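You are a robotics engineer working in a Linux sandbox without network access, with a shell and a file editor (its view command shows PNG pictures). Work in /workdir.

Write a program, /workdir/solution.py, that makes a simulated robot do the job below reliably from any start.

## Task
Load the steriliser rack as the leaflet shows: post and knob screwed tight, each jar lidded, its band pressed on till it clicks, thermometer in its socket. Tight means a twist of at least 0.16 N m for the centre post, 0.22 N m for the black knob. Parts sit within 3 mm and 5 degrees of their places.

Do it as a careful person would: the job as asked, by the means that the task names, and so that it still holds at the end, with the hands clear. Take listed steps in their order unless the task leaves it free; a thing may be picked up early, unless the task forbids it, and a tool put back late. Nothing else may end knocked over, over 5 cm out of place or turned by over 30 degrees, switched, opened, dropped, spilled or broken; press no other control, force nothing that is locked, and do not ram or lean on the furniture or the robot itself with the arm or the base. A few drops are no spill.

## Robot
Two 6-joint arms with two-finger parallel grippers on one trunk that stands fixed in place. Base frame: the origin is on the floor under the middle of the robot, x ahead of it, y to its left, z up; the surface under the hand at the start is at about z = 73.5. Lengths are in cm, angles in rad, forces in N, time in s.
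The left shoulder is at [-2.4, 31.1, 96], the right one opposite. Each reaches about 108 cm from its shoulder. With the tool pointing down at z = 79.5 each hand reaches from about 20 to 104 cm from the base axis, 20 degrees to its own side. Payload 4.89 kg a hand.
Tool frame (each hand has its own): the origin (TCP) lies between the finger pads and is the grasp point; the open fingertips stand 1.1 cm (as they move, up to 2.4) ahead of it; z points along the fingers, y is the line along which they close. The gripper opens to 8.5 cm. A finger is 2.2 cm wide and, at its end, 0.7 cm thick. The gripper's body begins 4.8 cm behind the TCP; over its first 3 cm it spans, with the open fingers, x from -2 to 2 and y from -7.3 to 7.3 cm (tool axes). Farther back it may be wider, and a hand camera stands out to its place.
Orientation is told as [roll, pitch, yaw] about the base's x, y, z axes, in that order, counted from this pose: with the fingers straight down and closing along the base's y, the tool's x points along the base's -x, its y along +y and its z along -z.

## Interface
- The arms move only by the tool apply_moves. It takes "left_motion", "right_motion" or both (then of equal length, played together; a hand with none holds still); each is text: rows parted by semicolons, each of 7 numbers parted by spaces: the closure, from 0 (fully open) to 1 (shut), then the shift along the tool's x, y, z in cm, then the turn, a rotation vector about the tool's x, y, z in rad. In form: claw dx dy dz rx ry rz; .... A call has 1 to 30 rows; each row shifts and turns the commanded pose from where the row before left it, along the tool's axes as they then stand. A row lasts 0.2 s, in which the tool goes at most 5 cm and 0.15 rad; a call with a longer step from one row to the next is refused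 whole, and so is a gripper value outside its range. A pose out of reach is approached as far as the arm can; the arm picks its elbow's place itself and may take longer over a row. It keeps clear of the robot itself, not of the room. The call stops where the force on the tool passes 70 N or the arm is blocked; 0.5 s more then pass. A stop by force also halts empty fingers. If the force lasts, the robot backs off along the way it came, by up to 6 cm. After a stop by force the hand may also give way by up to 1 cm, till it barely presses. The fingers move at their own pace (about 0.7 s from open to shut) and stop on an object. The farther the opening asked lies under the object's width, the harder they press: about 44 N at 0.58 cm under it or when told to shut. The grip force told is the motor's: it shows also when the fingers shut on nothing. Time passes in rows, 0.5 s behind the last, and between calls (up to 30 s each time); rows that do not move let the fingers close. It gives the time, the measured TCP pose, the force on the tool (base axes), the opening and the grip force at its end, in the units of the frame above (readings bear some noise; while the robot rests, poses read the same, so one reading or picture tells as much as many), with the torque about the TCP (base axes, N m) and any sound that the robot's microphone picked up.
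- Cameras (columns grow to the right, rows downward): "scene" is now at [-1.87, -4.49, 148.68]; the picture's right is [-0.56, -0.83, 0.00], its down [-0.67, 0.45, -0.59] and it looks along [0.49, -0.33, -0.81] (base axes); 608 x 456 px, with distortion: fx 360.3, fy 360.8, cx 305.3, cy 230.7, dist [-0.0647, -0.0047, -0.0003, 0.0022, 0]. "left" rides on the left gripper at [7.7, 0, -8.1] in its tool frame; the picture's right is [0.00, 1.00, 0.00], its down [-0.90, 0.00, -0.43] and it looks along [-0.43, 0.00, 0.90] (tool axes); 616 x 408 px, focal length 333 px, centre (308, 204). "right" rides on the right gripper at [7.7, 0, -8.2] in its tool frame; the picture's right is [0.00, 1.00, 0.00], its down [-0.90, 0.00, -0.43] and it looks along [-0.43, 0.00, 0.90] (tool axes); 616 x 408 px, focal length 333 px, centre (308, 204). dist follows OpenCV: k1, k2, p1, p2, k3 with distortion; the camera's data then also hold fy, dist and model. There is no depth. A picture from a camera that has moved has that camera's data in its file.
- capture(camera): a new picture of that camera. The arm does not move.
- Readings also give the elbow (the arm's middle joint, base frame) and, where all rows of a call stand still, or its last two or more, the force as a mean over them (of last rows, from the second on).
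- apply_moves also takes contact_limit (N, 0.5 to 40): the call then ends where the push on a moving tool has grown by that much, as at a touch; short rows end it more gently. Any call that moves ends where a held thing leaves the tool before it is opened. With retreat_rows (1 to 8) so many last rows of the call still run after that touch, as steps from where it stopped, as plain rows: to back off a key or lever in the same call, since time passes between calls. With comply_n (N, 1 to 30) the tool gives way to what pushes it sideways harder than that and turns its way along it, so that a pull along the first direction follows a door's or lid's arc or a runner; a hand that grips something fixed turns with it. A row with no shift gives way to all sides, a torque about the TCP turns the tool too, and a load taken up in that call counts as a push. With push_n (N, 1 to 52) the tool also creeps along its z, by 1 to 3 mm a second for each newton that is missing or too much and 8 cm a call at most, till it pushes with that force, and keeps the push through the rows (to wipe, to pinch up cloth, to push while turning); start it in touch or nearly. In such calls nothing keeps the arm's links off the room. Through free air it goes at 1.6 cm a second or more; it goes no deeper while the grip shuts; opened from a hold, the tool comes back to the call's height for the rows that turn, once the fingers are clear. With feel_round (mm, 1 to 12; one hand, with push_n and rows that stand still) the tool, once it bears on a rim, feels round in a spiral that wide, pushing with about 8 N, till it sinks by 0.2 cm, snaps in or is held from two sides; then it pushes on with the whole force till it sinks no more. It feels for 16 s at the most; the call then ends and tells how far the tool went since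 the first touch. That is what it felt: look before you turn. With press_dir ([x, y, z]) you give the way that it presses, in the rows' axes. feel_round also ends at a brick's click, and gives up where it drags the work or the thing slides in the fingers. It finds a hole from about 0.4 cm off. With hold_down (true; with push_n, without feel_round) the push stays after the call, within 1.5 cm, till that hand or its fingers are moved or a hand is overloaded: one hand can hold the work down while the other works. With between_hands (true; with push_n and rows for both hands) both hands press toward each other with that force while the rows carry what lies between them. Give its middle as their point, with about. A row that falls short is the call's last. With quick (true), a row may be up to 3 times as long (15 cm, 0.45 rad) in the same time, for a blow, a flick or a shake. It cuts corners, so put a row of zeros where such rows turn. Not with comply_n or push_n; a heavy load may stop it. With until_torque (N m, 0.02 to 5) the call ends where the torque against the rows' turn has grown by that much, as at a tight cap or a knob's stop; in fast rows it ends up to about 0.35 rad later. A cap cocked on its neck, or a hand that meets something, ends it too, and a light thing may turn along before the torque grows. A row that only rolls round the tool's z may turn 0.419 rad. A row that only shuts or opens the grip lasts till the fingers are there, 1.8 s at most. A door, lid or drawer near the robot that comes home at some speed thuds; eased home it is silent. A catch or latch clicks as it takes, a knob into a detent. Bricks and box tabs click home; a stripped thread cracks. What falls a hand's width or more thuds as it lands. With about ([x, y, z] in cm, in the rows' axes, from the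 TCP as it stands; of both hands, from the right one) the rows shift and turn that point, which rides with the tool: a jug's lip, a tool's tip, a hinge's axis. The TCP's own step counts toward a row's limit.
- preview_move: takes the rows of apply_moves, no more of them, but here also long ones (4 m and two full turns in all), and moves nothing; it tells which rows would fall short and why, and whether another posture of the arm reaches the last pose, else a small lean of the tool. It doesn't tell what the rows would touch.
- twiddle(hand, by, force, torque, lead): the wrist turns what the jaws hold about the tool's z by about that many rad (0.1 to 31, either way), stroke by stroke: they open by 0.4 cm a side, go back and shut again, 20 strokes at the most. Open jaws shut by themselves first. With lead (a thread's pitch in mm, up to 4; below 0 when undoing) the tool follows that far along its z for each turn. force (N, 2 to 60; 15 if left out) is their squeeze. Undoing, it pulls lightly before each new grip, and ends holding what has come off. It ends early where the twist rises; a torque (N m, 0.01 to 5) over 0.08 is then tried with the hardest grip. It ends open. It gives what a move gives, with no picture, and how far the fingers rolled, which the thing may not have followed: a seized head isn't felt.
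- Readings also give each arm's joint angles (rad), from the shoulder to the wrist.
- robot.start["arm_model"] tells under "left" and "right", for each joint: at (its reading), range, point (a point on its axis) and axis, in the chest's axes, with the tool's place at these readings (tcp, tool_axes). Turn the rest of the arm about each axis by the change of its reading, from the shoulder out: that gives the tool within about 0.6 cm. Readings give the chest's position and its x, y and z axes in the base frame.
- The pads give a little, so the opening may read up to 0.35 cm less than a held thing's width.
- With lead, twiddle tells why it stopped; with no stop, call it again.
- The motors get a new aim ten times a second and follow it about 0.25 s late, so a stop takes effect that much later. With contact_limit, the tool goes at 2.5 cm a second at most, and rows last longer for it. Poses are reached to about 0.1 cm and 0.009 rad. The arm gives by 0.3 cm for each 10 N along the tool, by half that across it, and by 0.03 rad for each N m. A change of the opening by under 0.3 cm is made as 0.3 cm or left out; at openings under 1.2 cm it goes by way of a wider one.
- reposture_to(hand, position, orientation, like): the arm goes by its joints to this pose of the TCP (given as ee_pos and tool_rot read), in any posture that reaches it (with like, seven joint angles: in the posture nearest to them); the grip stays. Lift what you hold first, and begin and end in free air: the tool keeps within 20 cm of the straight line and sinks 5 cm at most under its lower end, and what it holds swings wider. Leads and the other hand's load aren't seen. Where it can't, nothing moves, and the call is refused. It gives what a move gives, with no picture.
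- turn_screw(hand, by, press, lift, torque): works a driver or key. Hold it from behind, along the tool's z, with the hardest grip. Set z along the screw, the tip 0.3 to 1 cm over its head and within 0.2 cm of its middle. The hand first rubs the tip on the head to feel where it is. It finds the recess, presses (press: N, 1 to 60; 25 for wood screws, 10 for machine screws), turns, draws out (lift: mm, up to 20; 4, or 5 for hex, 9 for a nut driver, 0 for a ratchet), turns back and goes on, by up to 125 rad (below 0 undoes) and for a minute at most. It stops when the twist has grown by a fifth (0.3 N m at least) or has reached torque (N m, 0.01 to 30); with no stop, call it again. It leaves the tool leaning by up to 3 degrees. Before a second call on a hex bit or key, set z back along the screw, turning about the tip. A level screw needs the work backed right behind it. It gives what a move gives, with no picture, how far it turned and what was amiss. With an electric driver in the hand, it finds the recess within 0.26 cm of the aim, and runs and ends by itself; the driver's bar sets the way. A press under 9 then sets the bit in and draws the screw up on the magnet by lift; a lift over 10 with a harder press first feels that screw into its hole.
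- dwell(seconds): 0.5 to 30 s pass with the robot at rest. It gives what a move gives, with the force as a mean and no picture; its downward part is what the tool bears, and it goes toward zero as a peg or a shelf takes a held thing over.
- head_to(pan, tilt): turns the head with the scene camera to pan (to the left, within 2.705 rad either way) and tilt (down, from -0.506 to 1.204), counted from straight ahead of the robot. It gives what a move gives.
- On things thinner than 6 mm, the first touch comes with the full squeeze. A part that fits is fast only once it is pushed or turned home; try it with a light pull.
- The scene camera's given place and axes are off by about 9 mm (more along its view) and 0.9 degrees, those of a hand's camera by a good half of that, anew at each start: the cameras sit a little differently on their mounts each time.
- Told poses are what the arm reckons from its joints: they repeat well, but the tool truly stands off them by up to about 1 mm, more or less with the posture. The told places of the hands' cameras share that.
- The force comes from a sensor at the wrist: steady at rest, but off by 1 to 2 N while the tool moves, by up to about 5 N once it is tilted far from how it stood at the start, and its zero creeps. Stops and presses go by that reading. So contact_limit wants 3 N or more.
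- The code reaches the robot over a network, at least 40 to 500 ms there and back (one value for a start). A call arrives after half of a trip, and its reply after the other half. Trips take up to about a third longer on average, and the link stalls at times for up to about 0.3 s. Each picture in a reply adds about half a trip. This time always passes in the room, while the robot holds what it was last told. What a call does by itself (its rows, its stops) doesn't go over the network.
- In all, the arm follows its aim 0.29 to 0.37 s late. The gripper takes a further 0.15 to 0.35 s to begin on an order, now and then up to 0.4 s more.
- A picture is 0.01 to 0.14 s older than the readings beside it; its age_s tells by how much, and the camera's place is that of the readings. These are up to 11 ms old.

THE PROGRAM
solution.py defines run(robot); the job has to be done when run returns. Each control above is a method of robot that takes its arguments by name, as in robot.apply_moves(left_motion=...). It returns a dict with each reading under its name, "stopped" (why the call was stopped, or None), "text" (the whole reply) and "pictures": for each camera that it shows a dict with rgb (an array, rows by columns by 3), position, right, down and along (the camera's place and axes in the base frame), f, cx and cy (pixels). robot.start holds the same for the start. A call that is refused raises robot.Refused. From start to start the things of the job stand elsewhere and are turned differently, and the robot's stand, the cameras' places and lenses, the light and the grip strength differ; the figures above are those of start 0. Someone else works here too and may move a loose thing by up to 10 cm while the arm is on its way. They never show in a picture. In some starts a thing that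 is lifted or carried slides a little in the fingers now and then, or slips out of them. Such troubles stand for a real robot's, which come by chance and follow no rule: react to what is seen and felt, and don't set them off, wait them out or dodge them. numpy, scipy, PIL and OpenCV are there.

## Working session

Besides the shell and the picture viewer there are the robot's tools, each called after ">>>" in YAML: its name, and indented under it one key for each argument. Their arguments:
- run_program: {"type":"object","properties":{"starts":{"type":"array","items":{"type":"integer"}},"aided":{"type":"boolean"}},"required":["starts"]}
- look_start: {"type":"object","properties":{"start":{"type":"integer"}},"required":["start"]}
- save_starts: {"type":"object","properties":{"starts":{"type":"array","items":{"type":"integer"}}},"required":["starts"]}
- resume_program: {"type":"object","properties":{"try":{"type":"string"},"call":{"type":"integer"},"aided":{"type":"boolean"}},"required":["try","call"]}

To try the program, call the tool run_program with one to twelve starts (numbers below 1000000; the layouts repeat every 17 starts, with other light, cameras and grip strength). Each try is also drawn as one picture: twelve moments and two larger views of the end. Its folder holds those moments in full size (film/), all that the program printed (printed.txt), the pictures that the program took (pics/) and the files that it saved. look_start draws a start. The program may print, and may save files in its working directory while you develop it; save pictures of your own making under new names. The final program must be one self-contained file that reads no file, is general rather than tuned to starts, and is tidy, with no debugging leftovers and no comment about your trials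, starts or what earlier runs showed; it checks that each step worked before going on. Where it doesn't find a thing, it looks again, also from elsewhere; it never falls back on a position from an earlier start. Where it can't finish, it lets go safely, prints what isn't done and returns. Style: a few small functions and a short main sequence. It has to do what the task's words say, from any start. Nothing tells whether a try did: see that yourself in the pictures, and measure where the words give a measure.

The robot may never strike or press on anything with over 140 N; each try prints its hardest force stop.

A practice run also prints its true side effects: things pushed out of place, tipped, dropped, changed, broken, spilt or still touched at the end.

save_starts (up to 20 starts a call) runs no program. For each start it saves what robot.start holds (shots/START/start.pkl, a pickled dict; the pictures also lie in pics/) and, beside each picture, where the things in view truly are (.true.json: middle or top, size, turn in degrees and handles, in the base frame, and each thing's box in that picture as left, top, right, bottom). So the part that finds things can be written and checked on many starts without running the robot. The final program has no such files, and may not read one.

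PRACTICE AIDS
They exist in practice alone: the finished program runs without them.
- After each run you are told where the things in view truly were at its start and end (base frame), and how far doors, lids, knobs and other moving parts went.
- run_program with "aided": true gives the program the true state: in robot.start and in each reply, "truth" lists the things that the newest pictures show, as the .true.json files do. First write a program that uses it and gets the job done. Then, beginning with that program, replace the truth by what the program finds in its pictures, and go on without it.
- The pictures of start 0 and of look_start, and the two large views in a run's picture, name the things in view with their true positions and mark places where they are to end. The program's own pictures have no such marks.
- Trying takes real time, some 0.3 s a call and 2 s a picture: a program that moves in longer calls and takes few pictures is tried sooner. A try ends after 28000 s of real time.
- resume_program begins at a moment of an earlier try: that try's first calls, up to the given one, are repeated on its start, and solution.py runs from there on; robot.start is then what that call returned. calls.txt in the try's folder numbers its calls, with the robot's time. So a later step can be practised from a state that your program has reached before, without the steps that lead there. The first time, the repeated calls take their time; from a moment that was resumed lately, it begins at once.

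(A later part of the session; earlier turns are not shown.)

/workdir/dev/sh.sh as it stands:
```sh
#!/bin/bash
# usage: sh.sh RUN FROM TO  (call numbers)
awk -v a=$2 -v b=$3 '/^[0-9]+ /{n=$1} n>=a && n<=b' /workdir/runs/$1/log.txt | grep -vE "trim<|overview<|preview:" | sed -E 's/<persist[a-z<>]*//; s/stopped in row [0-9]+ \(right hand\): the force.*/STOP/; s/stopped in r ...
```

```bash
cd /workdir; for r in 35 40 58 43 48 36 38 42 44 45 47 50; do echo -n "$r "; grep -h "fit star confirm" runs/022_start$r/log.txt | sed -E 's/.*moved/moved/' | tr '\n' ' '; echo; done; for r in 48 50; do n=$(awk '/^[0-9]+ /{n=$1} /MISHAP it is not in its place/{print n; exit}' runs/022_start$r/log.txt); dev/sh.sh 022_start$r $((n-24)) $n 170 | grep -v "^[0-9]* \(move\|holds\)"; done
```

```text
35 moved [0.06 0.03 0.00] score 0.89 err [-0.39 -0.47 0.04] tilt 0 
40 moved [-0.14 0.04 0.00] score 0.84 err [-0.19 0.55 0.03] tilt 0 
58 moved [0.05 0.06 0.00] score 0.90 err [-0.57 0.11 0.09] tilt 0 
43 moved [-0.03 -0.02 0.00] score 0.79 err [-0.74 0.02 0.05] tilt 0 
48 moved [-0.43 0.19 0.00] score 0.23 err [0.08 0.62 0.09] tilt 0 moved [0.26 -0.39 0.00] score 0.30 err [0.77 0.04 0.09] tilt 0 
36 moved [0.11 0.10 0.00] score 0.67 err [-0.51 0.14 0.02] tilt 0 
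38 moved [-0.00 -0.02 0.00] score 0.82 err [-0.53 0.04 0.21] tilt 0 
42 moved [-0.11 -0.01 0.00] score 0.86 err [-0.66 0.05 0.09] tilt 0 
44 moved [0.00 0.00 0.00] score 0.89 err [-0.17 0.57 0.10] tilt 0 
45 moved [0.01 0.05 0.00] score 0.90 err [-0.64 0.01 -0.01] tilt 0 
47 moved [-0.03 0.09 0.00] score 0.88 err [-0.18 0.64 -0.03] tilt 0 
50 moved [0.32 0.01 0.00] score 0.26 err [1.04 -0.25 0.01] tilt 0 moved [0.25 -0.49 0.00] score 0.26 err [0.97 -0.75 0.01] tilt 0 
   fit rack turned_to_socket<first_survey<run<run<<m v34 [53.46 -45.92 73.50] moved [-0.04 0.08 0.00] score 0.26 err [-0.14 0.08 -1.10] tilt 0
   fit rack turned_to_socket<first_survey<run<run<<m v0 [53.66 -45.97 73.59] moved [0.03 0.05 0.00] score 0.58
   parts star[55.0 -9.6] jar[56.3 -28.6] jar[49.0 6.6] jar[34.8 -40.3] jar[34.0 -12.0] jar[35.2 -51.1] lid[54.4 -94.5] lid[41.3 -70.4] lid[36.3 -62.3] lid[44.5 -83.6] lid[63.7 -91.6] band[53.7 -71.6] band[49.9 -62.0] ban
== post screw
   fit post <genexpr><measure<<genexpr><relocate<ins v43 [63.38 -69.54 74.70] moved [0.03 0.04 0.00] score 0.56 err [-0.02 0.06 0.00] tilt 0
   choose ('post', 'cost 0.00 gap 4.19', '[63.38 -69.54 82.49]', 'yaw -0.65', 'sin pitch 0.00', 6.3, 0.9)
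45 open<take<fetch<screw  [75.13 -69.63 104.66] [0.00 0.44 -0.01] F [2 0 1] w 3.94 0
47 feel<take<fetch<screw cl8 [63.38 -69.55 89.47] [-0.00 -0.00 -0.66] F [1 1 1] w 3.94 0
   fit post <genexpr><measure<<genexpr><relocate<tak v48 [63.39 -69.55 74.70] moved [0.01 -0.01 0.00] score 0.54 err [-0.01 0.05 0.00] tilt 0
52 feel<take<fetch<screw cl8 [63.38 -69.55 82.41] [0.00 -0.00 -0.65] F [0 0 1] w 3.94 0
54 open<take<fetch<screw  [63.37 -69.54 82.48] [0.00 0.01 -0.66] F [0 0 1] w 2.57 24
55 take<fetch<screw  [63.37 -69.51 86.52] [0.00 0.01 -0.66] F [-0 1 -1] w 2.57 24
   fit rack find_rack<set_in<fetch<screw v58 [53.64 -46.01 73.59] moved [0.01 0.00 0.00] score 0.58 err [0.04 -0.01 0.14] tilt 0
59 feel<lower<set_in<fetch cl8 [53.68 -46.05 85.30] [-0.00 0.01 -0.40] F [-0 1 -1] w 2.57 24
61 feel<lower<set_in<fetch cl5 [53.58 -46.01 82.98] [0.00 -0.00 -0.39] F [0 1 1] w 2.57 24 STOP
63 open<release<fetch<screw  [53.59 -46.01 82.98] [0.00 -0.00 -0.39] F [0 0 1] w 3.86 0
64 twiddle<<genexpr><screw {'by': 28, 'lead': 1.25, 'torque': 0.22, 'force': 25} [53.63 -46.00 82.66] [0.00 0.00 -3.01] F [0 -0 1] w 3.82 0 fingers rolled: 18.326 strokes: 7
65 twiddle<<genexpr><screw {'by': 28, 'lead': 1.25, 'torque': 0.22, 'force': 25} [53.60 -46.04 82.55] [0.01 0.00 -0.34] F [1 -1 1] w 3.82 0 fingers rolled: 6.632 strokes: 5 stopped: the twist at the wrist rose to the tor
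66 open<screw  [53.60 -46.04 82.55] [0.01 0.00 -0.34] F [0 -1 1] w 3.82 0
69 open<touch<screw  [53.61 -45.99 92.02] [0.00 -0.00 -0.39] F [0 -0 0] w 0.0 30
70 feel<touch<screw cl5 [53.66 -46.00 90.57] [0.00 0.00 -0.40] F [1 -0 1] w 0.0 30
71 feel<touch<screw cl5 [53.65 -46.01 89.49] [0.00 0.00 -0.40] F [0 -1 1] w 0.0 31 STOP
== jar put
   choose ('jar', 'cost 0.06 gap 19.77', '[48.99 6.61 79.11]', 'yaw 0.65', 'sin pitch 0.00', 4.8, 1.15)
74 open<take<fetch<put  [53.68 -46.02 96.47] [0.00 0.00 -0.39] F [0 -0 1] w 6.98 0
76 feel<take<fetch<put cl8 [49.02 6.65 86.11] [0.00 -0.00 0.65] F [-0 -0 1] w 6.98 0
   fit jar <genexpr><measure<<genexpr><relocate<tak v77 [49.04 6.63 73.50] moved [0.05 0.01 0.00] score 0.76 err [0.04 0.03 0.00] tilt 0
78 feel<take<fetch<put cl8 [49.05 6.68 79.07] [0.00 -0.00 0.65] F [0 -1 1] w 6.98 0
82 open<take<fetch<put  [49.05 6.64 79.09] [0.00 -0.00 0.65] F [1 -1 1] w 5.77 28
83 take<fetch<put  [49.03 6.73 83.10] [0.00 -0.00 0.65] F [0 -1 -1] w 5.77 28
   fit rack find_rack<set_in<fetch<put v86 [53.55 -46.03 73.59] moved [-0.08 -0.02 0.00] score 0.60 err [-0.05 -0.03 0.14] tilt 0
87 feel<lower<set_in<fetch cl8 [60.25 -46.19 83.97] [0.01 -0.01 -0.67] F [-0 -1 -1] w 5.77 28
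91 feel<lower<set_in<fetch cl5 [60.23 -46.21 80.30] [0.01 -0.00 -0.67] F [-0 -1 -2] w 5.77 28 STOP
93 open<release<fetch<put  [60.24 -46.21 80.31] [0.01 -0.00 -0.68] F [-0 -1 1] w 7.14 0
   fit jar confirm<put v95 [60.25 -46.14 74.79] moved [0.08 0.03 0.00] score 0.78 err [0.05 0.06 0.09] tilt 0
== jar put
   choose ('jar', 'cost 0.06 gap 4.75', '[34.02 -12.01 79.11]', 'yaw 0.52', 'sin pitch 0.00', 4.8, 1.15)
97 open<take<fetch<put  [60.21 -46.20 87.29] [0.01 -0.00 -0.68] F [-0 -1 0] w 7.14 0
99 feel<take<fetch<put cl8 [34.01 -11.99 86.11] [0.00 -0.00 0.52] F [-0 -0 1] w 7.14 0
   fit jar <genexpr><measure<<genexpr><relocate<tak v100 [34.03 -12.10 73.50] moved [0.01 -0.09 0.00] score 0.80 err [0.03 0.00 0.00] tilt 0
102 feel<take<fetch<put cl8 [34.02 -12.10 79.12] [0.00 -0.00 0.53] F [0 0 1] w 7.14 0
103 open<take<fetch<put  [34.03 -12.09 79.13] [0.01 0.00 0.52] F [-1 0 2] w 5.77 28
104 take<fetch<put  [33.98 -12.11 83.05] [0.01 0.00 0.52] F [0 -1 -2] w 5.77 28
   fit rack find_rack<set_in<fetch<put v107 [53.61 -45.96 73.59] moved [0.06 0.07 0.00] score 0.42 err [0.01 0.04 0.14] tilt 0
108 feel<lower<set_in<fetch cl8 [55.76 -39.68 84.08] [0.00 0.00 -1.45] F [1 -0 -2] w 5.77 28
111 feel<lower<set_in<fetch cl5 [55.79 -39.66 80.33] [0.01 -0.00 -1.46] F [0 -0 -2] w 5.77 28 STOP
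113 open<release<fetch<put  [55.80 -39.66 80.36] [0.01 -0.00 -1.46] F [0 -0 1] w 7.1 0
   fit jar confirm<put v115 [55.86 -39.64 74.79] moved [0.10 0.06 0.00] score 0.75 err [0.06 0.06 0.09] tilt 0
== jar put
   choose ('jar', 'cost 0.05 gap 3.29', '[35.21 -51.07 79.11]', 'yaw -0.79', 'sin pitch 0.00', 4.8, 1.15)
117 open<take<fetch<put  [55.82 -39.67 87.35] [0.01 -0.00 -1.46] F [-0 -1 0] w 7.1 0
119 feel<take<fetch<put cl8 [35.15 -51.05 86.16] [0.00 0.00 -0.79] F [1 0 0] w 7.1 0
   fit jar <genexpr><measure<<genexpr><relocate<tak v120 [35.35 -51.18 73.50] moved [0.13 -0.11 0.00] score 0.57 err [0.05 -0.08 0.00] tilt 0
122 feel<take<fetch<put cl8 [35.34 -51.17 79.13] [0.00 0.00 -0.79] F [0 -1 0] w 7.1 0
123 open<take<fetch<put  [35.33 -51.16 79.13] [-0.00 0.01 -0.78] F [0 -0 1] w 5.81 29
124 take<fetch<put  [35.28 -51.10 83.16] [0.00 0.01 -0.78] F [-1 -0 -2] w 5.81 29
   fit rack find_rack<set_in<fetch<put v127 [53.62 -45.96 73.59] moved [0.00 -0.00 0.00] score 0.51 err [0.02 0.04 0.14] tilt 0
128 feel<lower<set_in<fetch cl8 [48.27 -42.04 84.04] [-0.01 0.00 -0.01] F [-0 -1 -2] w 5.81 30
132 feel<lower<set_in<fetch cl5 [48.31 -41.97 80.36] [-0.01 0.01 -0.01] F [0 -0 -2] w 5.81 29 STOP
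134 open<release<fetch<put  [48.32 -41.97 80.38] [-0.01 0.01 -0.01] F [0 -0 0] w 7.14 0
   fit jar confirm<put v136 [48.26 -41.95 74.79] moved [-0.07 0.03 0.00] score 0.66 err [-0.04 -0.05 0.09] tilt 0
== jar put
   choose ('jar', 'cost 0.17 gap 2.82', '[56.27 -28.58 79.11]', 'yaw 0.65', 'sin pitch 0.00', 4.8, 1.15)
138 open<take<fetch<put  [48.26 -41.96 87.38] [-0.01 0.01 -0.01] F [0 -0 -1] w 7.14 0
140 feel<take<fetch<put cl8 [56.27 -28.61 86.16] [0.00 0.00 0.65] F [-0 -1 0] w 7.14 0
   fit jar <genexpr><measure<<genexpr><relocate<tak v141 [56.32 -28.53 73.50] moved [0.04 0.05 0.00] score 0.73 err [0.02 -0.03 0.00] tilt 0
143 feel<take<fetch<put cl8 [56.31 -28.52 79.10] [0.00 0.00 0.65] F [0 -1 0] w 7.14 0
144 open<take<fetch<put  [56.30 -28.53 79.11] [-0.00 -0.00 0.66] F [1 -0 1] w 5.81 32
145 take<fetch<put  [56.32 -28.54 83.13] [-0.00 -0.00 0.66] F [-0 0 -2] w 5.81 32
   fit rack find_rack<set_in<fetch<put v148 [53.61 -45.99 73.59] moved [-0.00 -0.03 0.00] score 0.44 err [0.01 0.01 0.14] tilt 0
149 feel<lower<set_in<fetch cl8 [48.19 -49.75 84.04] [-0.01 -0.00 -1.72] F [0 -0 -2] w 5.81 32
150 feel<lower<set_in<fetch cl5 [48.16 -49.74 80.35] [0.00 -0.01 -1.72] F [0 -1 -1] w 5.81 32 STOP
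152 open<release<fetch<put  [48.21 -49.69 80.35] [0.00 -0.01 -1.72] F [-0 -1 0] w 7.14 0
   fit jar confirm<put v154 [48.21 -49.64 74.79] moved [0.02 0.12 0.00] score 0.73 err [0.01 0.06 0.09] tilt 0
== jar put
   choose ('jar', 'cost 0.72 gap 5.58', '[34.97 -40.40 79.07]', 'yaw -0.39', 'sin pitch 0.30', 4.8, 1.15)
156 open<take<fetch<put  [48.21 -49.68 87.34] [0.00 -0.01 -1.72] F [0 -0 0] w 7.14 0
158 feel<take<fetch<put cl8 [34.91 -40.39 86.05] [-0.01 0.30 -0.39] F [1 -1 -0] w 7.14 0
   fit jar <genexpr><measure<<genexpr><relocate<tak v159 [34.86 -40.30 73.50] moved [0.11 0.02 0.00] score 0.60 err [0.06 0.00 0.00] tilt 0
162 feel<take<fetch<put cl8 [35.07 -40.36 79.00] [-0.01 0.30 -0.39] F [0 -1 1] w 7.14 0
166 open<take<fetch<put  [35.02 -40.38 79.08] [-0.01 0.30 -0.39] F [1 -1 -0] w 5.77 28
167 take<fetch<put  [35.02 -40.38 83.02] [-0.01 0.30 -0.39] F [0 -1 -3] w 5.77 28
   fit rack find_rack<set_in<fetch<put v170 [53.62 -45.99 73.59] moved [0.01 -0.02 0.00] score 0.43 err [0.02 0.01 0.14] tilt 0
   fit rack turned_to_socket<first_survey<run<run<<m v34 [53.48 -50.47 73.50] moved [-0.02 0.03 0.00] score 0.26 err [-0.12 0.53 -1.10] tilt 0
   fit rack turned_to_socket<first_survey<run<run<<m v0 [53.68 -50.93 73.51] moved [0.02 0.05 0.00] score 0.66
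   parts star[55.9 -11.5] jar[36.1 -28.2] jar[55.2 -28.8] jar[31.5 -43.0] jar[45.2 -32.1] jar[41.2 -1.6] lid[48.7 -96.4] lid[50.5 -105.6] lid[44.1 -69.5] lid[37.0 -53.9] lid[61.5 -94.4] band[54.2 3.4] band[32.5 -72.0] ba
== post screw
   fit post <genexpr><measure<<genexpr><relocate<ins v44 [63.76 -75.70 74.70] moved [-0.01 -0.03 0.00] score 0.47 err [0.06 -0.00 0.00] tilt 0
   choose ('post', 'cost 0.00 gap 4.26', '[63.76 -75.70 82.49]', 'yaw -0.79', 'sin pitch 0.00', 6.3, 0.9)
46 open<take<fetch<screw  [70.92 -75.60 104.83] [0.00 0.30 0.01] F [0 -0 0] w 3.84 0
48 feel<take<fetch<screw cl8 [63.77 -75.61 89.53] [-0.00 -0.00 -0.78] F [0 0 0] w 3.84 0
   fit post <genexpr><measure<<genexpr><relocate<tak v49 [63.74 -75.69 74.70] moved [-0.01 0.01 0.00] score 0.49 err [0.04 0.01 0.00] tilt 0
53 feel<take<fetch<screw cl8 [63.70 -75.70 82.43] [-0.00 -0.00 -0.79] F [1 -0 1] w 3.84 0
57 open<take<fetch<screw  [63.67 -75.74 82.56] [-0.00 -0.00 -0.78] F [1 -0 -0] w 2.56 35
58 take<fetch<screw  [63.65 -75.70 86.53] [-0.00 -0.00 -0.78] F [0 0 -2] w 2.56 35
   fit rack find_rack<set_in<fetch<screw v61 [53.68 -50.97 73.51] moved [0.01 0.01 0.00] score 0.54 err [0.08 0.03 0.06] tilt 0
62 feel<lower<set_in<fetch cl8 [53.68 -50.94 85.24] [-0.00 -0.00 -0.52] F [1 0 -1] w 2.56 35
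63 feel<lower<set_in<fetch cl5 [53.62 -51.00 83.06] [-0.00 -0.00 -0.52] F [0 1 -3] w 2.56 35 STOP
65 open<release<fetch<screw  [53.64 -51.00 83.09] [-0.00 -0.00 -0.53] F [0 -0 -0] w 3.89 0
66 twiddle<<genexpr><screw {'by': 28, 'lead': 1.25, 'torque': 0.22, 'force': 25} [53.55 -50.99 82.89] [-0.01 -0.01 3.13] F [0 0 0] w 3.84 0 fingers rolled: 18.326 strokes: 7
67 twiddle<<genexpr><screw {'by': 28, 'lead': 1.25, 'torque': 0.22, 'force': 25} [53.63 -50.98 82.81] [0.00 0.01 -0.29] F [1 -0 1] w 3.84 0 fingers rolled: 6.301 strokes: 5 stopped: the twist at the wrist rose to the tor
68 open<screw  [53.63 -50.98 82.81] [0.00 0.01 -0.29] F [0 -0 1] w 3.84 0
71 open<touch<screw  [53.64 -50.98 91.98] [0.00 0.00 -0.52] F [1 0 -0] w 0.0 38
72 feel<touch<screw cl5 [53.67 -51.00 90.52] [0.00 0.00 -0.52] F [0 -0 0] w 0.0 38
73 feel<touch<screw cl5 [53.75 -51.00 89.45] [-0.01 0.00 -0.52] F [0 0 1] w 0.0 38 STOP
== jar put
   choose ('jar', 'cost 0.06 gap 4.41', '[55.19 -28.78 79.11]', 'yaw -0.00', 'sin pitch 0.00', 4.8, 1.15)
76 open<take<fetch<put  [53.65 -50.95 96.46] [-0.01 -0.01 -0.52] F [1 0 0] w 7.03 0
78 feel<take<fetch<put cl8 [55.25 -28.78 86.14] [0.00 0.00 -0.00] F [0 -0 1] w 7.03 0
   fit jar <genexpr><measure<<genexpr><relocate<tak v79 [55.24 -28.80 73.50] moved [0.04 -0.02 0.00] score 0.62 err [0.04 0.00 0.00] tilt 0
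80 feel<take<fetch<put cl8 [55.28 -28.80 79.09] [0.00 0.00 0.01] F [1 -0 1] w 7.03 0
81 open<take<fetch<put  [55.28 -28.80 79.11] [0.00 0.00 0.01] F [0 -0 2] w 5.75 40
82 take<fetch<put  [55.26 -28.79 83.08] [0.00 0.00 0.01] F [0 0 -2] w 5.75 39
   fit rack find_rack<set_in<fetch<put v85 [53.67 -50.99 73.51] moved [0.00 -0.01 0.00] score 0.52 err [0.07 0.01 0.06] tilt 0
86 feel<lower<set_in<fetch cl8 [60.30 -50.94 83.93] [-0.00 -0.00 -0.65] F [1 -0 -2] w 5.75 39
90 feel<lower<set_in<fetch cl5 [60.32 -51.08 80.33] [-0.00 0.00 -0.65] F [1 0 -2] w 5.75 39 STOP
92 open<release<fetch<put  [60.31 -51.08 80.35] [-0.00 -0.01 -0.65] F [1 0 0] w 7.08 0
   fit jar confirm<put v94 [60.23 -51.03 74.71] moved [-0.05 -0.05 0.00] score 0.67 err [0.03 -0.03 0.01] tilt 0
== jar put
   choose ('jar', 'cost 0.05 gap 4.88', '[36.13 -28.19 79.11]', 'yaw -0.00', 'sin pitch 0.00', 4.8, 1.15)
96 open<take<fetch<put  [60.30 -51.05 87.29] [-0.00 -0.01 -0.64] F [0 0 -0] w 7.08 0
98 feel<take<fetch<put cl8 [36.16 -28.22 86.13] [0.00 0.00 -0.00] F [1 -1 1] w 7.08 0
   fit jar <genexpr><measure<<genexpr><relocate<tak v99 [36.10 -28.20 73.50] moved [-0.03 -0.01 0.00] score 0.76 err [-0.00 0.00 0.00] tilt 0
103 feel<take<fetch<put cl8 [36.12 -28.18 79.15] [0.00 -0.00 0.01] F [0 -0 -1] w 7.08 0
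104 open<take<fetch<put  [36.13 -28.22 79.07] [-0.00 -0.00 0.01] F [-0 0 1] w 5.8 40
105 take<fetch<put  [36.04 -28.22 83.06] [-0.00 -0.00 0.01] F [1 0 -2] w 5.8 40
   fit rack find_rack<set_in<fetch<put v108 [53.72 -50.94 73.51] moved [0.05 0.04 0.00] score 0.41 err [0.12 0.06 0.06] tilt 0
109 feel<lower<set_in<fetch cl8 [55.66 -44.60 83.97] [-0.01 0.00 -1.43] F [0 0 -2] w 5.8 39
113 feel<lower<set_in<fetch cl5 [55.71 -44.79 80.26] [-0.00 -0.01 -1.44] F [1 -0 -2] w 5.8 40 STOP
115 open<release<fetch<put  [55.73 -44.80 80.29] [-0.01 0.00 -1.44] F [0 0 1] w 7.12 0
   fit jar confirm<put v117 [55.80 -44.73 74.71] moved [0.09 -0.05 0.00] score 0.77 err [0.10 -0.03 0.01] tilt 0
== jar put
   choose ('jar', 'cost 0.06 gap 5.70', '[45.21 -32.09 79.11]', 'yaw -0.13', 'sin pitch 0.00', 4.8, 1.15)
119 open<take<fetch<put  [55.68 -44.75 87.25] [-0.01 0.00 -1.44] F [1 0 -1] w 7.12 0
121 feel<take<fetch<put cl8 [45.25 -32.18 86.10] [0.00 0.00 -0.13] F [0 -0 0] w 7.12 0
   fit jar <genexpr><measure<<genexpr><relocate<tak v122 [45.20 -32.13 73.50] moved [-0.01 -0.05 0.00] score 0.65 err [0.10 -0.03 0.00] tilt 0
126 feel<take<fetch<put cl8 [45.22 -32.18 79.10] [0.00 0.00 -0.13] F [1 0 1] w 7.12 0
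127 open<take<fetch<put  [45.23 -32.17 79.13] [-0.00 -0.01 -0.13] F [-0 0 3] w 5.8 40
128 take<fetch<put  [45.24 -32.22 83.05] [0.00 -0.00 -0.13] F [0 0 -2] w 5.8 40
   fit rack find_rack<set_in<fetch<put v131 [53.70 -50.93 73.51] moved [0.04 0.04 0.00] score 0.47 err [0.10 0.07 0.06] tilt 0
132 feel<lower<set_in<fetch cl8 [48.33 -47.08 83.90] [-0.00 -0.01 0.00] F [0 1 -2] w 5.71 38
133 feel<lower<set_in<fetch cl5 [48.36 -47.10 80.38] [-0.00 -0.01 -0.01] F [0 0 -2] w 5.71 38 STOP
135 open<release<fetch<put  [48.37 -47.11 80.41] [-0.00 -0.01 -0.01] F [0 0 1] w 7.03 0
   fit jar confirm<put v137 [48.34 -47.06 74.71] moved [0.03 0.02 0.00] score 0.63 err [0.14 0.04 0.01] tilt 0
== jar put
   choose ('jar', 'cost 0.14 gap 9.71', '[41.23 -1.64 79.11]', 'yaw 0.65', 'sin pitch 0.00', 4.8, 1.15)
139 open<take<fetch<put  [48.32 -47.05 87.37] [-0.00 -0.01 -0.01] F [0 0 1] w 7.03 0
141 feel<take<fetch<put cl8 [41.22 -1.62 86.06] [0.00 0.01 0.66] F [0 -0 0] w 7.03 0
   fit jar <genexpr><measure<<genexpr><relocate<tak v142 [41.13 -1.78 73.50] moved [-0.10 -0.13 0.00] score 0.82 err [0.13 0.02 0.00] tilt 0
145 feel<take<fetch<put cl8 [41.16 -1.74 79.03] [0.00 -0.01 0.66] F [1 -0 0] w 7.03 0
149 open<take<fetch<put  [41.11 -1.80 79.08] [-0.00 0.00 0.65] F [0 -0 0] w 5.8 40
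150 take<fetch<put  [41.10 -1.80 83.09] [-0.00 0.00 0.65] F [0 0 -2] w 5.8 40
   fit rack find_rack<set_in<fetch<put v153 [53.67 -51.00 73.51] moved [-0.00 -0.02 0.00] score 0.42 err [0.07 0.00 0.06] tilt 0
154 feel<lower<set_in<fetch cl8 [48.37 -54.74 83.92] [0.00 0.00 -1.70] F [1 0 -1] w 5.8 40
158 feel<lower<set_in<fetch cl5 [48.34 -54.86 80.32] [-0.01 0.01 -1.71] F [0 -0 -2] w 5.8 39 STOP
160 open<release<fetch<put  [48.34 -54.87 80.34] [-0.01 0.01 -1.71] F [0 0 0] w 7.12 0
   fit jar confirm<put v162 [48.34 -54.86 74.71] moved [0.03 0.01 0.00] score 0.79 err [0.04 -0.06 0.01] tilt 0
== jar put
   choose ('jar', 'cost 0.81 gap 8.17', '[31.67 -43.15 79.07]', 'yaw -0.65', 'sin pitch 0.30', 4.8, 1.15)
164 open<take<fetch<put  [48.29 -54.72 87.35] [-0.01 0.01 -1.71] F [0 0 -0] w 7.12 0
166 feel<take<fetch<put cl8 [31.65 -43.16 86.22] [-0.01 0.30 -0.65] F [0 1 1] w 7.12 0
   fit jar <genexpr><measure<<genexpr><relocate<tak v167 [31.51 -43.07 73.50] moved [0.03 -0.06 0.00] score 0.61 err [0.11 0.03 0.00] tilt 0
```

```bash
cd /workdir && ls && wc -l src/*
```

```text
data
dev
main.py
pics
runs
shots
solution.py
src
start0
tmp
   70 src/a_head.py
  146 src/b_models.py
  169 src/c_vision.py
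  121 src/d_hand.py
  147 src/e_scene.py
   77 src/f_plan.py
  222 src/g_carry.py
  117 src/h_task.py
 1069 total
```

```bash
cd /workdir && cat src/a_head.py src/b_models.py
```

```text
"""Load the steriliser rack as its leaflet shows, with the right arm and its hand camera.

Lengths are in cm. A pose is a 4 x 4 matrix. A part's own frame lies in the middle of its
foot, with z along its axis; the rack's x points from its socket to its stud.
"""
from dataclasses import dataclass
from functools import cached_property

import cv2
import numpy as np
from numpy.linalg import inv, norm
from scipy.optimize import least_squares
from scipy.spatial.transform import Rotation

TABLE = 73.5
WORK_AREA = (16, 96, -120, 30)


class Mishap(Exception):
    """An attempt went wrong and can be made again."""


class Unfinished(Exception):
    """A step could not be done."""


# ---------------------------------------------------------------- geometry

def frame(place=(0, 0, 0), yaw=0.0, pitch=0.0, roll=0.0):
    pose = np.eye(4)
    pose[:3, :3] = Rotation.from_euler('xyz', [roll, pitch, yaw]).as_matrix()
    pose[:3, 3] = place
    return pose


def nudges(steps):
    """Poses for rows of a shift and a rotation vector."""
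    poses = np.tile(np.eye(4), (len(steps), 1, 1))
    poses[:, :3, :3] = Rotation.from_rotvec(steps[:, 3:]).as_matrix()
    poses[:, :3, 3] = steps[:, :3]
    return poses


def carry(pose, points):
    """Points of a pose's frame (or of a stack of poses) in the outer frame."""
    return points @ np.swapaxes(pose[..., :3, :3], -1, -2) + pose[..., None, :3, 3]


def circle(radius, height, count, start=0.0):
    angles = start + np.arange(count) * 2 * np.pi / count
    return np.c_[radius * np.cos(angles), radius * np.sin(angles), np.full(count, float(height))]


def lean(pose):
    return np.arccos(np.clip(pose[2, 2], -1, 1))


def heading(pose):
    return np.arctan2(-pose[0, 1], pose[1, 1])


def apart(a, b):
    """Level distance of two poses."""
    return norm(a[:2, 3] - b[:2, 3])


def raised(pose, by):
    return frame((0, 0, by)) @ pose


# ---------------------------------------------------------------- the things

GREY, WHITE, WIRE, SPOT, BLACK, DARK, CHERRY, FILLING, PALE, GREEN, ORANGE, YELLOW, BRASS, BLUE = range(14)
ALL, NEAR, FAR, SIDES = (-1, 1), (0, 1), (-1, 0), (-0.09, 0.09)


def edge(colour, points, normals, depth=1.0, arc=ALL):
    """Edge points with `colour` for `depth` behind their normals, seen on `arc` of the part."""
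    normals = np.broadcast_to(normals, points.shape)
    return np.c_[points, normals, np.tile([colour, depth, *arc], (len(points), 1))]


def rim(colour, radius, height, count=36, at=(0, 0, 0), **kw):
    """A circular edge; a negative radius has the colour outside."""
    return edge(colour, circle(abs(radius), height, count) + at, circle(np.sign(radius), 0, count), **kw)


def wall(colour, radius, heights):
    """The two outlines of a cylinder."""
    return np.vstack([rim(colour, radius, h, depth=radius, arc=SIDES) for h in heights])


def lip(colour, radius, height, way):
    """The outline of a cylinder's end, seen from the side."""
    return edge(colour, circle(radius, height, 24), circle(0.05, way, 24), 0.5, (0.75, 1))


def line(colour, start, end, normal, count):
    return edge(colour, np.linspace(start, end, count), normal)


def rod(radius, low, high, at=(0, 0, 0)):
    """Points on a cylinder's side."""
    heights = np.linspace(low, high, 2 + int(high - low))
    return np.vstack([circle(radius, h, 6 + int(8 * radius)) for h in heights]) + at


def sheet(corner, one, other):
    """Points on a parallelogram."""
    one, other = (np.linspace((0, 0, 0), v, 2 + int(norm(v) / 1.2)) for v in (one, other))
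    return (corner + one[:, None] + other).reshape(-1, 3)


@dataclass(eq=False)
class Kind:
    name: str
    edges: list           # what the camera matches
    body: list            # surface points, for keeping clear
    sure: float           # the match from which on it counts as seen
    count: int = 1
    yaws: tuple = (0.0,)  # the turns in which it looks different
    rest: tuple = (0, 0)  # height and pitch of its frame as it lies about
    upright: 'Kind' = None  # what it is, if this is a fallen form

    def __post_init__(self):
        self.edges, self.body = np.vstack(self.edges), np.vstack(self.body)


POCKETS = circle(6.62, 1.2, 5)
RINGS = circle(6.57, 0, 5)
SOCKET = np.array([-9.3, 0, 1.2])
HOLES = np.vstack([circle(2.8, 1.2, 10, np.pi / 10), circle(9.7, 1.2, 40)])

PLATE = Kind('rack', [rim(GREY, 10.4, 1.15, 60)], [rod(10.4, 0, 3.4)], 0.4)
SLEEVE = Kind('socket', [rim(YELLOW, 0.8, 4.4, 24, SOCKET, depth=0.2)], [rod(0.8, 0, 4.5, SOCKET)], 0.2)
RACK = Kind('rack', [PLATE.edges, SLEEVE.edges, *(rim(SPOT, 0.2, 0, 3, at, depth=0.2) for at in HOLES)],
            [PLATE.body, SLEEVE.body], 0.18)
POST = Kind('post', [rim(GREY, 1.27, 6.9, depth=0.4), rim(GREY, 0.42, 12.3, 12, depth=0.4), wall(GREY, 0.42, (11, 11.5, 12))],
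            [rod(1.3, 0, 7.2), rod(0.45, 7, 12.4)], 0.25, rest=(1.2, 0))
JAR = Kind('jar', [rim(CHERRY, 2.15, 6.1, arc=(-1, -0.6)), rim(CHERRY, 1.95, 7.4, arc=(-0.1, 1))], [rod(2.9, 0, 5.8), rod(2.45, 6, 7.4)], 0.25, 5)
LID = Kind('lid', [rim(GREEN, 1.87, 0.79)], [rod(2.45, 0, 1.2), rod(0.9, 1, 3.1)], 0.25, 5)
BAND = Kind('band', [rim(YELLOW, -1.76, 1.6, 48, depth=0.4), rim(YELLOW, 2.75, 1.41, 16, depth=0.4)], [rod(2.9, 0, 1.6)], 0.3, 5)
STAR = Kind('star', [rim(BLUE, r, 0.28, 14, at, depth=0.4) for r in (-1.23, 2.22) for at in RINGS],
            [rod(1.25, 0, 2.6), *(rod(2.2, 0, 0.5, at) for at in RINGS)], 0.3,
            yaws=np.arange(0, 2 * np.pi / 5, 0.1))
KNOB = Kind('knob', [rim(BLACK, 1.58, 1.76, arc=FAR), rim(BLACK, 1.52, 0, arc=NEAR), wall(BLACK, 1.58, (0.4, 1, 1.6))],
            [rod(1.7, 0, 2.3)], 0.3)
THERMOMETER = Kind('thermometer', [wall(WIRE, 0.25, np.linspace(1, 11, 11)), lip(WIRE, 0.03, 0.1, -1),
                                   wall(GREY, 1.75, (12.3, 13)), lip(GREY, 1.8, 11.95, -1), lip(GREY, 1.8, 13.4, 1)],
                   [rod(0.25, 0, 12), rod(1.8, 11.95, 13.4)], 0.35,
                   yaws=np.arange(0, 2 * np.pi, 0.08), rest=(0.25, 1.445))
DIAL = Kind('thermometer', [rim(WHITE, 1.7, 13.4)], [THERMOMETER.body], 0.3)
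BLOCK = Kind('block', [line(DARK, (-7, y, 0.6), (7, y, 0.6), (0, np.sign(y), 0), 10) for y in (-2.6, 2.6)]
             + [line(DARK, (x, -2, 0.6), (x, 2, 0.6), (np.sign(x), 0, 0), 4) for x in (-7.5, 7.5)]
             + [rim(SPOT, 0.45, 6, 12, (5.2, 0, 0), depth=0.45)],
             [sheet((-7.5, -2.6, 1.2), (15, 0, 0), (0, 5.2, 0)), rod(1.15, 1, 6, (5.2, 0, 0))], 0.15,
             yaws=np.arange(0, 2 * np.pi, 0.1))
EASEL = Kind('easel', [line(WHITE, (0, -20, 0.2), (0, 20, 0.2), (-1, 0, 0), 20)]
             + [line(WHITE, (0.6, y, 0.2), (2, y, 0.2), (0, np.sign(y), 0), 4) for y in (-21, 21)],
             [sheet((0, -21, 0), (4, 0, 7), (0, 42, 0)), sheet((4, -21, 7), (0, 0, 19.5), (0, 42, 0)),
              *(sheet((0.8, y, 0), (3.2, 0, 15), (0, 0.2, 0)) for y in (-12.7, 12.5))],
             0.5, 2, np.arange(-0.3, 0.31, 0.03))


def fallen(kind, edges, sure, rest):
    """A way in which a part may lie after a fall."""
    yaws = np.arange(0, 2 * np.pi, 0.2) if np.sin(rest[1]) > 0.1 else (0.0,)
    return Kind(kind.name, edges, [kind.body], sure, kind.count, yaws, rest, kind)


JAR_DOWN = fallen(JAR, [wall(FILLING, 2.55, (0.8, 2, 3, 4, 5)), wall(FILLING, 2.1, (6.1, 6.5)), lip(FILLING, 2.5, 0.4, -1),
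                        lip(PALE, 2.1, 6.8, -1), lip(PALE, 2.4, 7.4, 1)], 0.3, (2.9, np.pi / 2))
LID_DOWN = fallen(LID, [rim(GREEN, 1.7, 0.3), rim(ORANGE, 2.4, 0.42, depth=0.3)], 0.3, (2.8, 2.4))
BAND_OVER = fallen(BAND, [rim(BRASS, -1.76, 1.45, 48, depth=0.4), rim(BRASS, 2.85, 0, 24, depth=0.2)], 0.3, (1.6, np.pi))
POST_OFF = fallen(POST, [POST.edges], POST.sure, (0, 0))
POST_DOWN = fallen(POST, [wall(GREY, 0.9, (0.5, 2, 3.5, 5, 6.5)), lip(GREY, 1, 0, -1),
                          wall(WIRE, 0.35, (8.5, 10, 11, 12)), lip(WIRE, 0.3, 12.4, 1)], 0.48, (1.27, np.pi / 2))
FALLEN = (JAR_DOWN, LID_DOWN, BAND_OVER, POST_OFF, POST_DOWN)


@dataclass(eq=False)
class Thing:
    kind: Kind
    pose: np.ndarray
    propped: bool = False

    def points(self):
        return carry(self.pose, self.kind.body)

    def middle(self):
        return self.points().mean(0)[:2]


def fingertip(width):
    """How far the fingertips stand ahead of the TCP."""
    return np.sqrt(5.7 ** 2 - (width / 2 - 0.6) ** 2) - 3.27


def finger_boxes(width):
    """Corners (low, high) of pad, holder and linkage of both fingers, in the tool's frame."""
    y, tip = width / 2, fingertip(width)
    one = np.array([[(-1.1, y, tip - 3.8), (1.1, y + 0.7, tip)],
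                    [(-0.9, y, tip - 3.8), (0.9, y + 1.35, tip - 0.5)],
                    [(-1.7, y - 0.2, -5.5), (1.7, y + 3.3, tip - 3.7)]])
    return np.vstack([one, np.sort(one * [1, -1, 1], axis=1)])


def hand_boxes(width):
    """The fingers, then gripper body, camera and wrist."""
    span = min(7.3, width / 2 + 4.6)
    return np.vstack([finger_boxes(width), [[(-2, -span, -9), (2, span, -4.8)],
                                            [(-3.8, -4.2, -19), (3.8, 4.2, -8)],
                                            [(3, -1.8, -12), (9.6, 1.8, -6.2)],
                                            [(-5.5, -5.5, -34), (5.5, 5.5, -19)]]])
```

```bash
cd /workdir && cat src/h_task.py
```

```text
# ---------------------------------------------------------------- the steps

def fetch(hand, scene, kind, seat, hover, turns=ROUND):
    """Takes a part of a kind and holds it in its seat."""
    scene.wanted = kind
    for thing in scene.fallen(kind):
        stand_up(hand, scene, thing)
    expect(scene.of(kind), 'it is not to be seen')
    for moved in (False, True):
        views = inspect(hand, scene.of(kind)[0]) if kind in (POST, KNOB, THERMOMETER) else []
        if kind is POST and scene.of(kind)[0].pose[2, 3] > TABLE + 0.6:
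            find_block(views, scene, scene.of(kind)[0])
        option = choose(hand, scene, scene.of(kind), GRIPS[kind], scene.rack @ seat, turns)
        if moved or kind not in (KNOB, THERMOMETER) or not is_awkward(option):
            break
        move_free(hand, scene, scene.of(kind)[0], views)
    take(hand, scene, option, views)
    thing = hand.load.thing
    set_in(hand, scene, seat, hover, turns)
    scene.loose.remove(thing)
    release(hand)


def confirm(hand, scene, kind, seat):
    """Looks at a part that was let go, if need be from other places, and notes where it sits."""
    withdraw(hand)
    x, y, _ = (scene.rack @ seat)[:3, 3]
    look, doubt = (DIAL, 0.5) if kind is THERMOMETER else (kind, 0.2)
    for spots in ([], [(x - 4, y - 4), (x - 4, y + 4)]):
        views = overview(hand, spots, 42) or [hand.look()]
        pose, score = fit(views, look, scene.rack @ seat, (doubt, doubt, 0, 0, 0, 0))
        if score > look.sure and apart(pose, scene.rack @ seat) < 2.2 * doubt:
            return scene.loaded.append(Thing(kind, inv(scene.rack) @ pose))
    raise Mishap('it is not in its place')


def put(hand, scene, kind, seat, hover, turns=ROUND):
    fetch(hand, scene, kind, seat, hover, turns)
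    confirm(hand, scene, kind, seat)


def screw(hand, scene, kind, start, end, hover, torque):
    """Sets a part on the thread in the rack's middle and turns it tight."""
    fetch(hand, scene, kind, frame((0, 0, start)), hover)
    scene.loaded.append(Thing(kind, frame((0, 0, end))))
    hand.trim(tool_pose((*scene.rack[:2, 3], hand.pose[2, 3]), heading(hand.pose)))
    tight = any(hand.twiddle(torque) for _ in range(6))
    hand.open(GRIPS[kind][0].opening)
    if not tight or abs(touch(hand, scene, np.array([0, 0, end + kind.body[:, 2].max()]), 0)) > 0.3:
        raise Unfinished(f'the {kind.name} is not screwed home')
    withdraw(hand)


def press(hand, scene, band):
    """Presses a band down with both fingertips till it clicks."""
    hand.clicked = False
    expect(touch(hand, scene, band.pose[:3, 3] + [0, 0, 1.6], 3.8) > -0.5, 'it is not on its jar')
    for force in (25, 38, 52):
        if not hand.clicked:
            hand.push(force)
    expect(hand.clicked, 'it does not click')
    withdraw(hand)


def insert_thermometer(hand, scene):
    x, y, _ = carry(scene.rack, SOCKET[None])[0]
    expect(find_rack(overview(hand, [(x - 3, y - 6), (x - 3, y + 6)], 42), scene), 'the rack is not to be seen')
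    put(hand, scene, THERMOMETER, frame(SOCKET), 4.9)


def uncover(hand, scene):
    """Moves the thermometer away if it lies on another part."""
    for thermometer in scene.of(THERMOMETER):
        stem = carry(thermometer.pose, np.linspace((0, 0, 0), (0, 0, 12), 13))
        if any(norm((stem - thing.pose[:3, 3])[:, :2], axis=1).min() < 3 for thing in scene.of(LID) + scene.of(BAND)):
            move_free(hand, scene, thermometer, inspect(hand, thermometer))


def steps(scene):
    """The leaflet's steps: a name, a function and its arguments."""
    yield 'post', screw, POST, 1.7, 1.2, 1.6, 0.22
    for pocket in POCKETS:
        yield 'jar', put, JAR, frame(pocket), 3
    yield 'lid', uncover
    for jar in scene.racked(JAR):
        yield 'lid', put, LID, raised(jar.pose, 6.77), 1.3
    for lid in scene.racked(LID):
        yield 'band', put, BAND, raised(lid.pose, 0.31), 1.7
        yield 'band', press, scene.loaded[-1]
    yield 'star', put, STAR, frame((0, 0, 9.7)), 4.8, FIFTHS
    yield 'knob', screw, KNOB, 13.0, 12.3, 1.5, 0.29
    yield 'thermometer', insert_thermometer


def persist(hand, scene, name, step, *arguments):
    """Does a step; after a mishap it lets go, looks at the table again and starts anew."""
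    for _ in range(8):
        try:
            return step(hand, scene, *arguments)
        except Mishap as trouble:
            print(f'{name}: {trouble}')
            let_go(hand, scene)
            survey(hand, scene)
    raise Unfinished(f'the {name} is not in its place')


def run(robot):
    idle, hand, scene = Hand(robot, 'left'), Hand(robot, 'right'), Scene()
    idle.move(tool_pose((*idle.pose[:2, 3], 113)), tool_pose((38, 40, 113)))
    try:
        first_survey(hand, scene)
        for step in steps(scene):
            persist(hand, scene, *step)
        print('The rack is loaded.')
    except Unfinished as trouble:
        print(f'Not done: {trouble}.')
    hand.move(raised(hand.pose, max(HIGH - hand.pose[2, 3], 0)))
```

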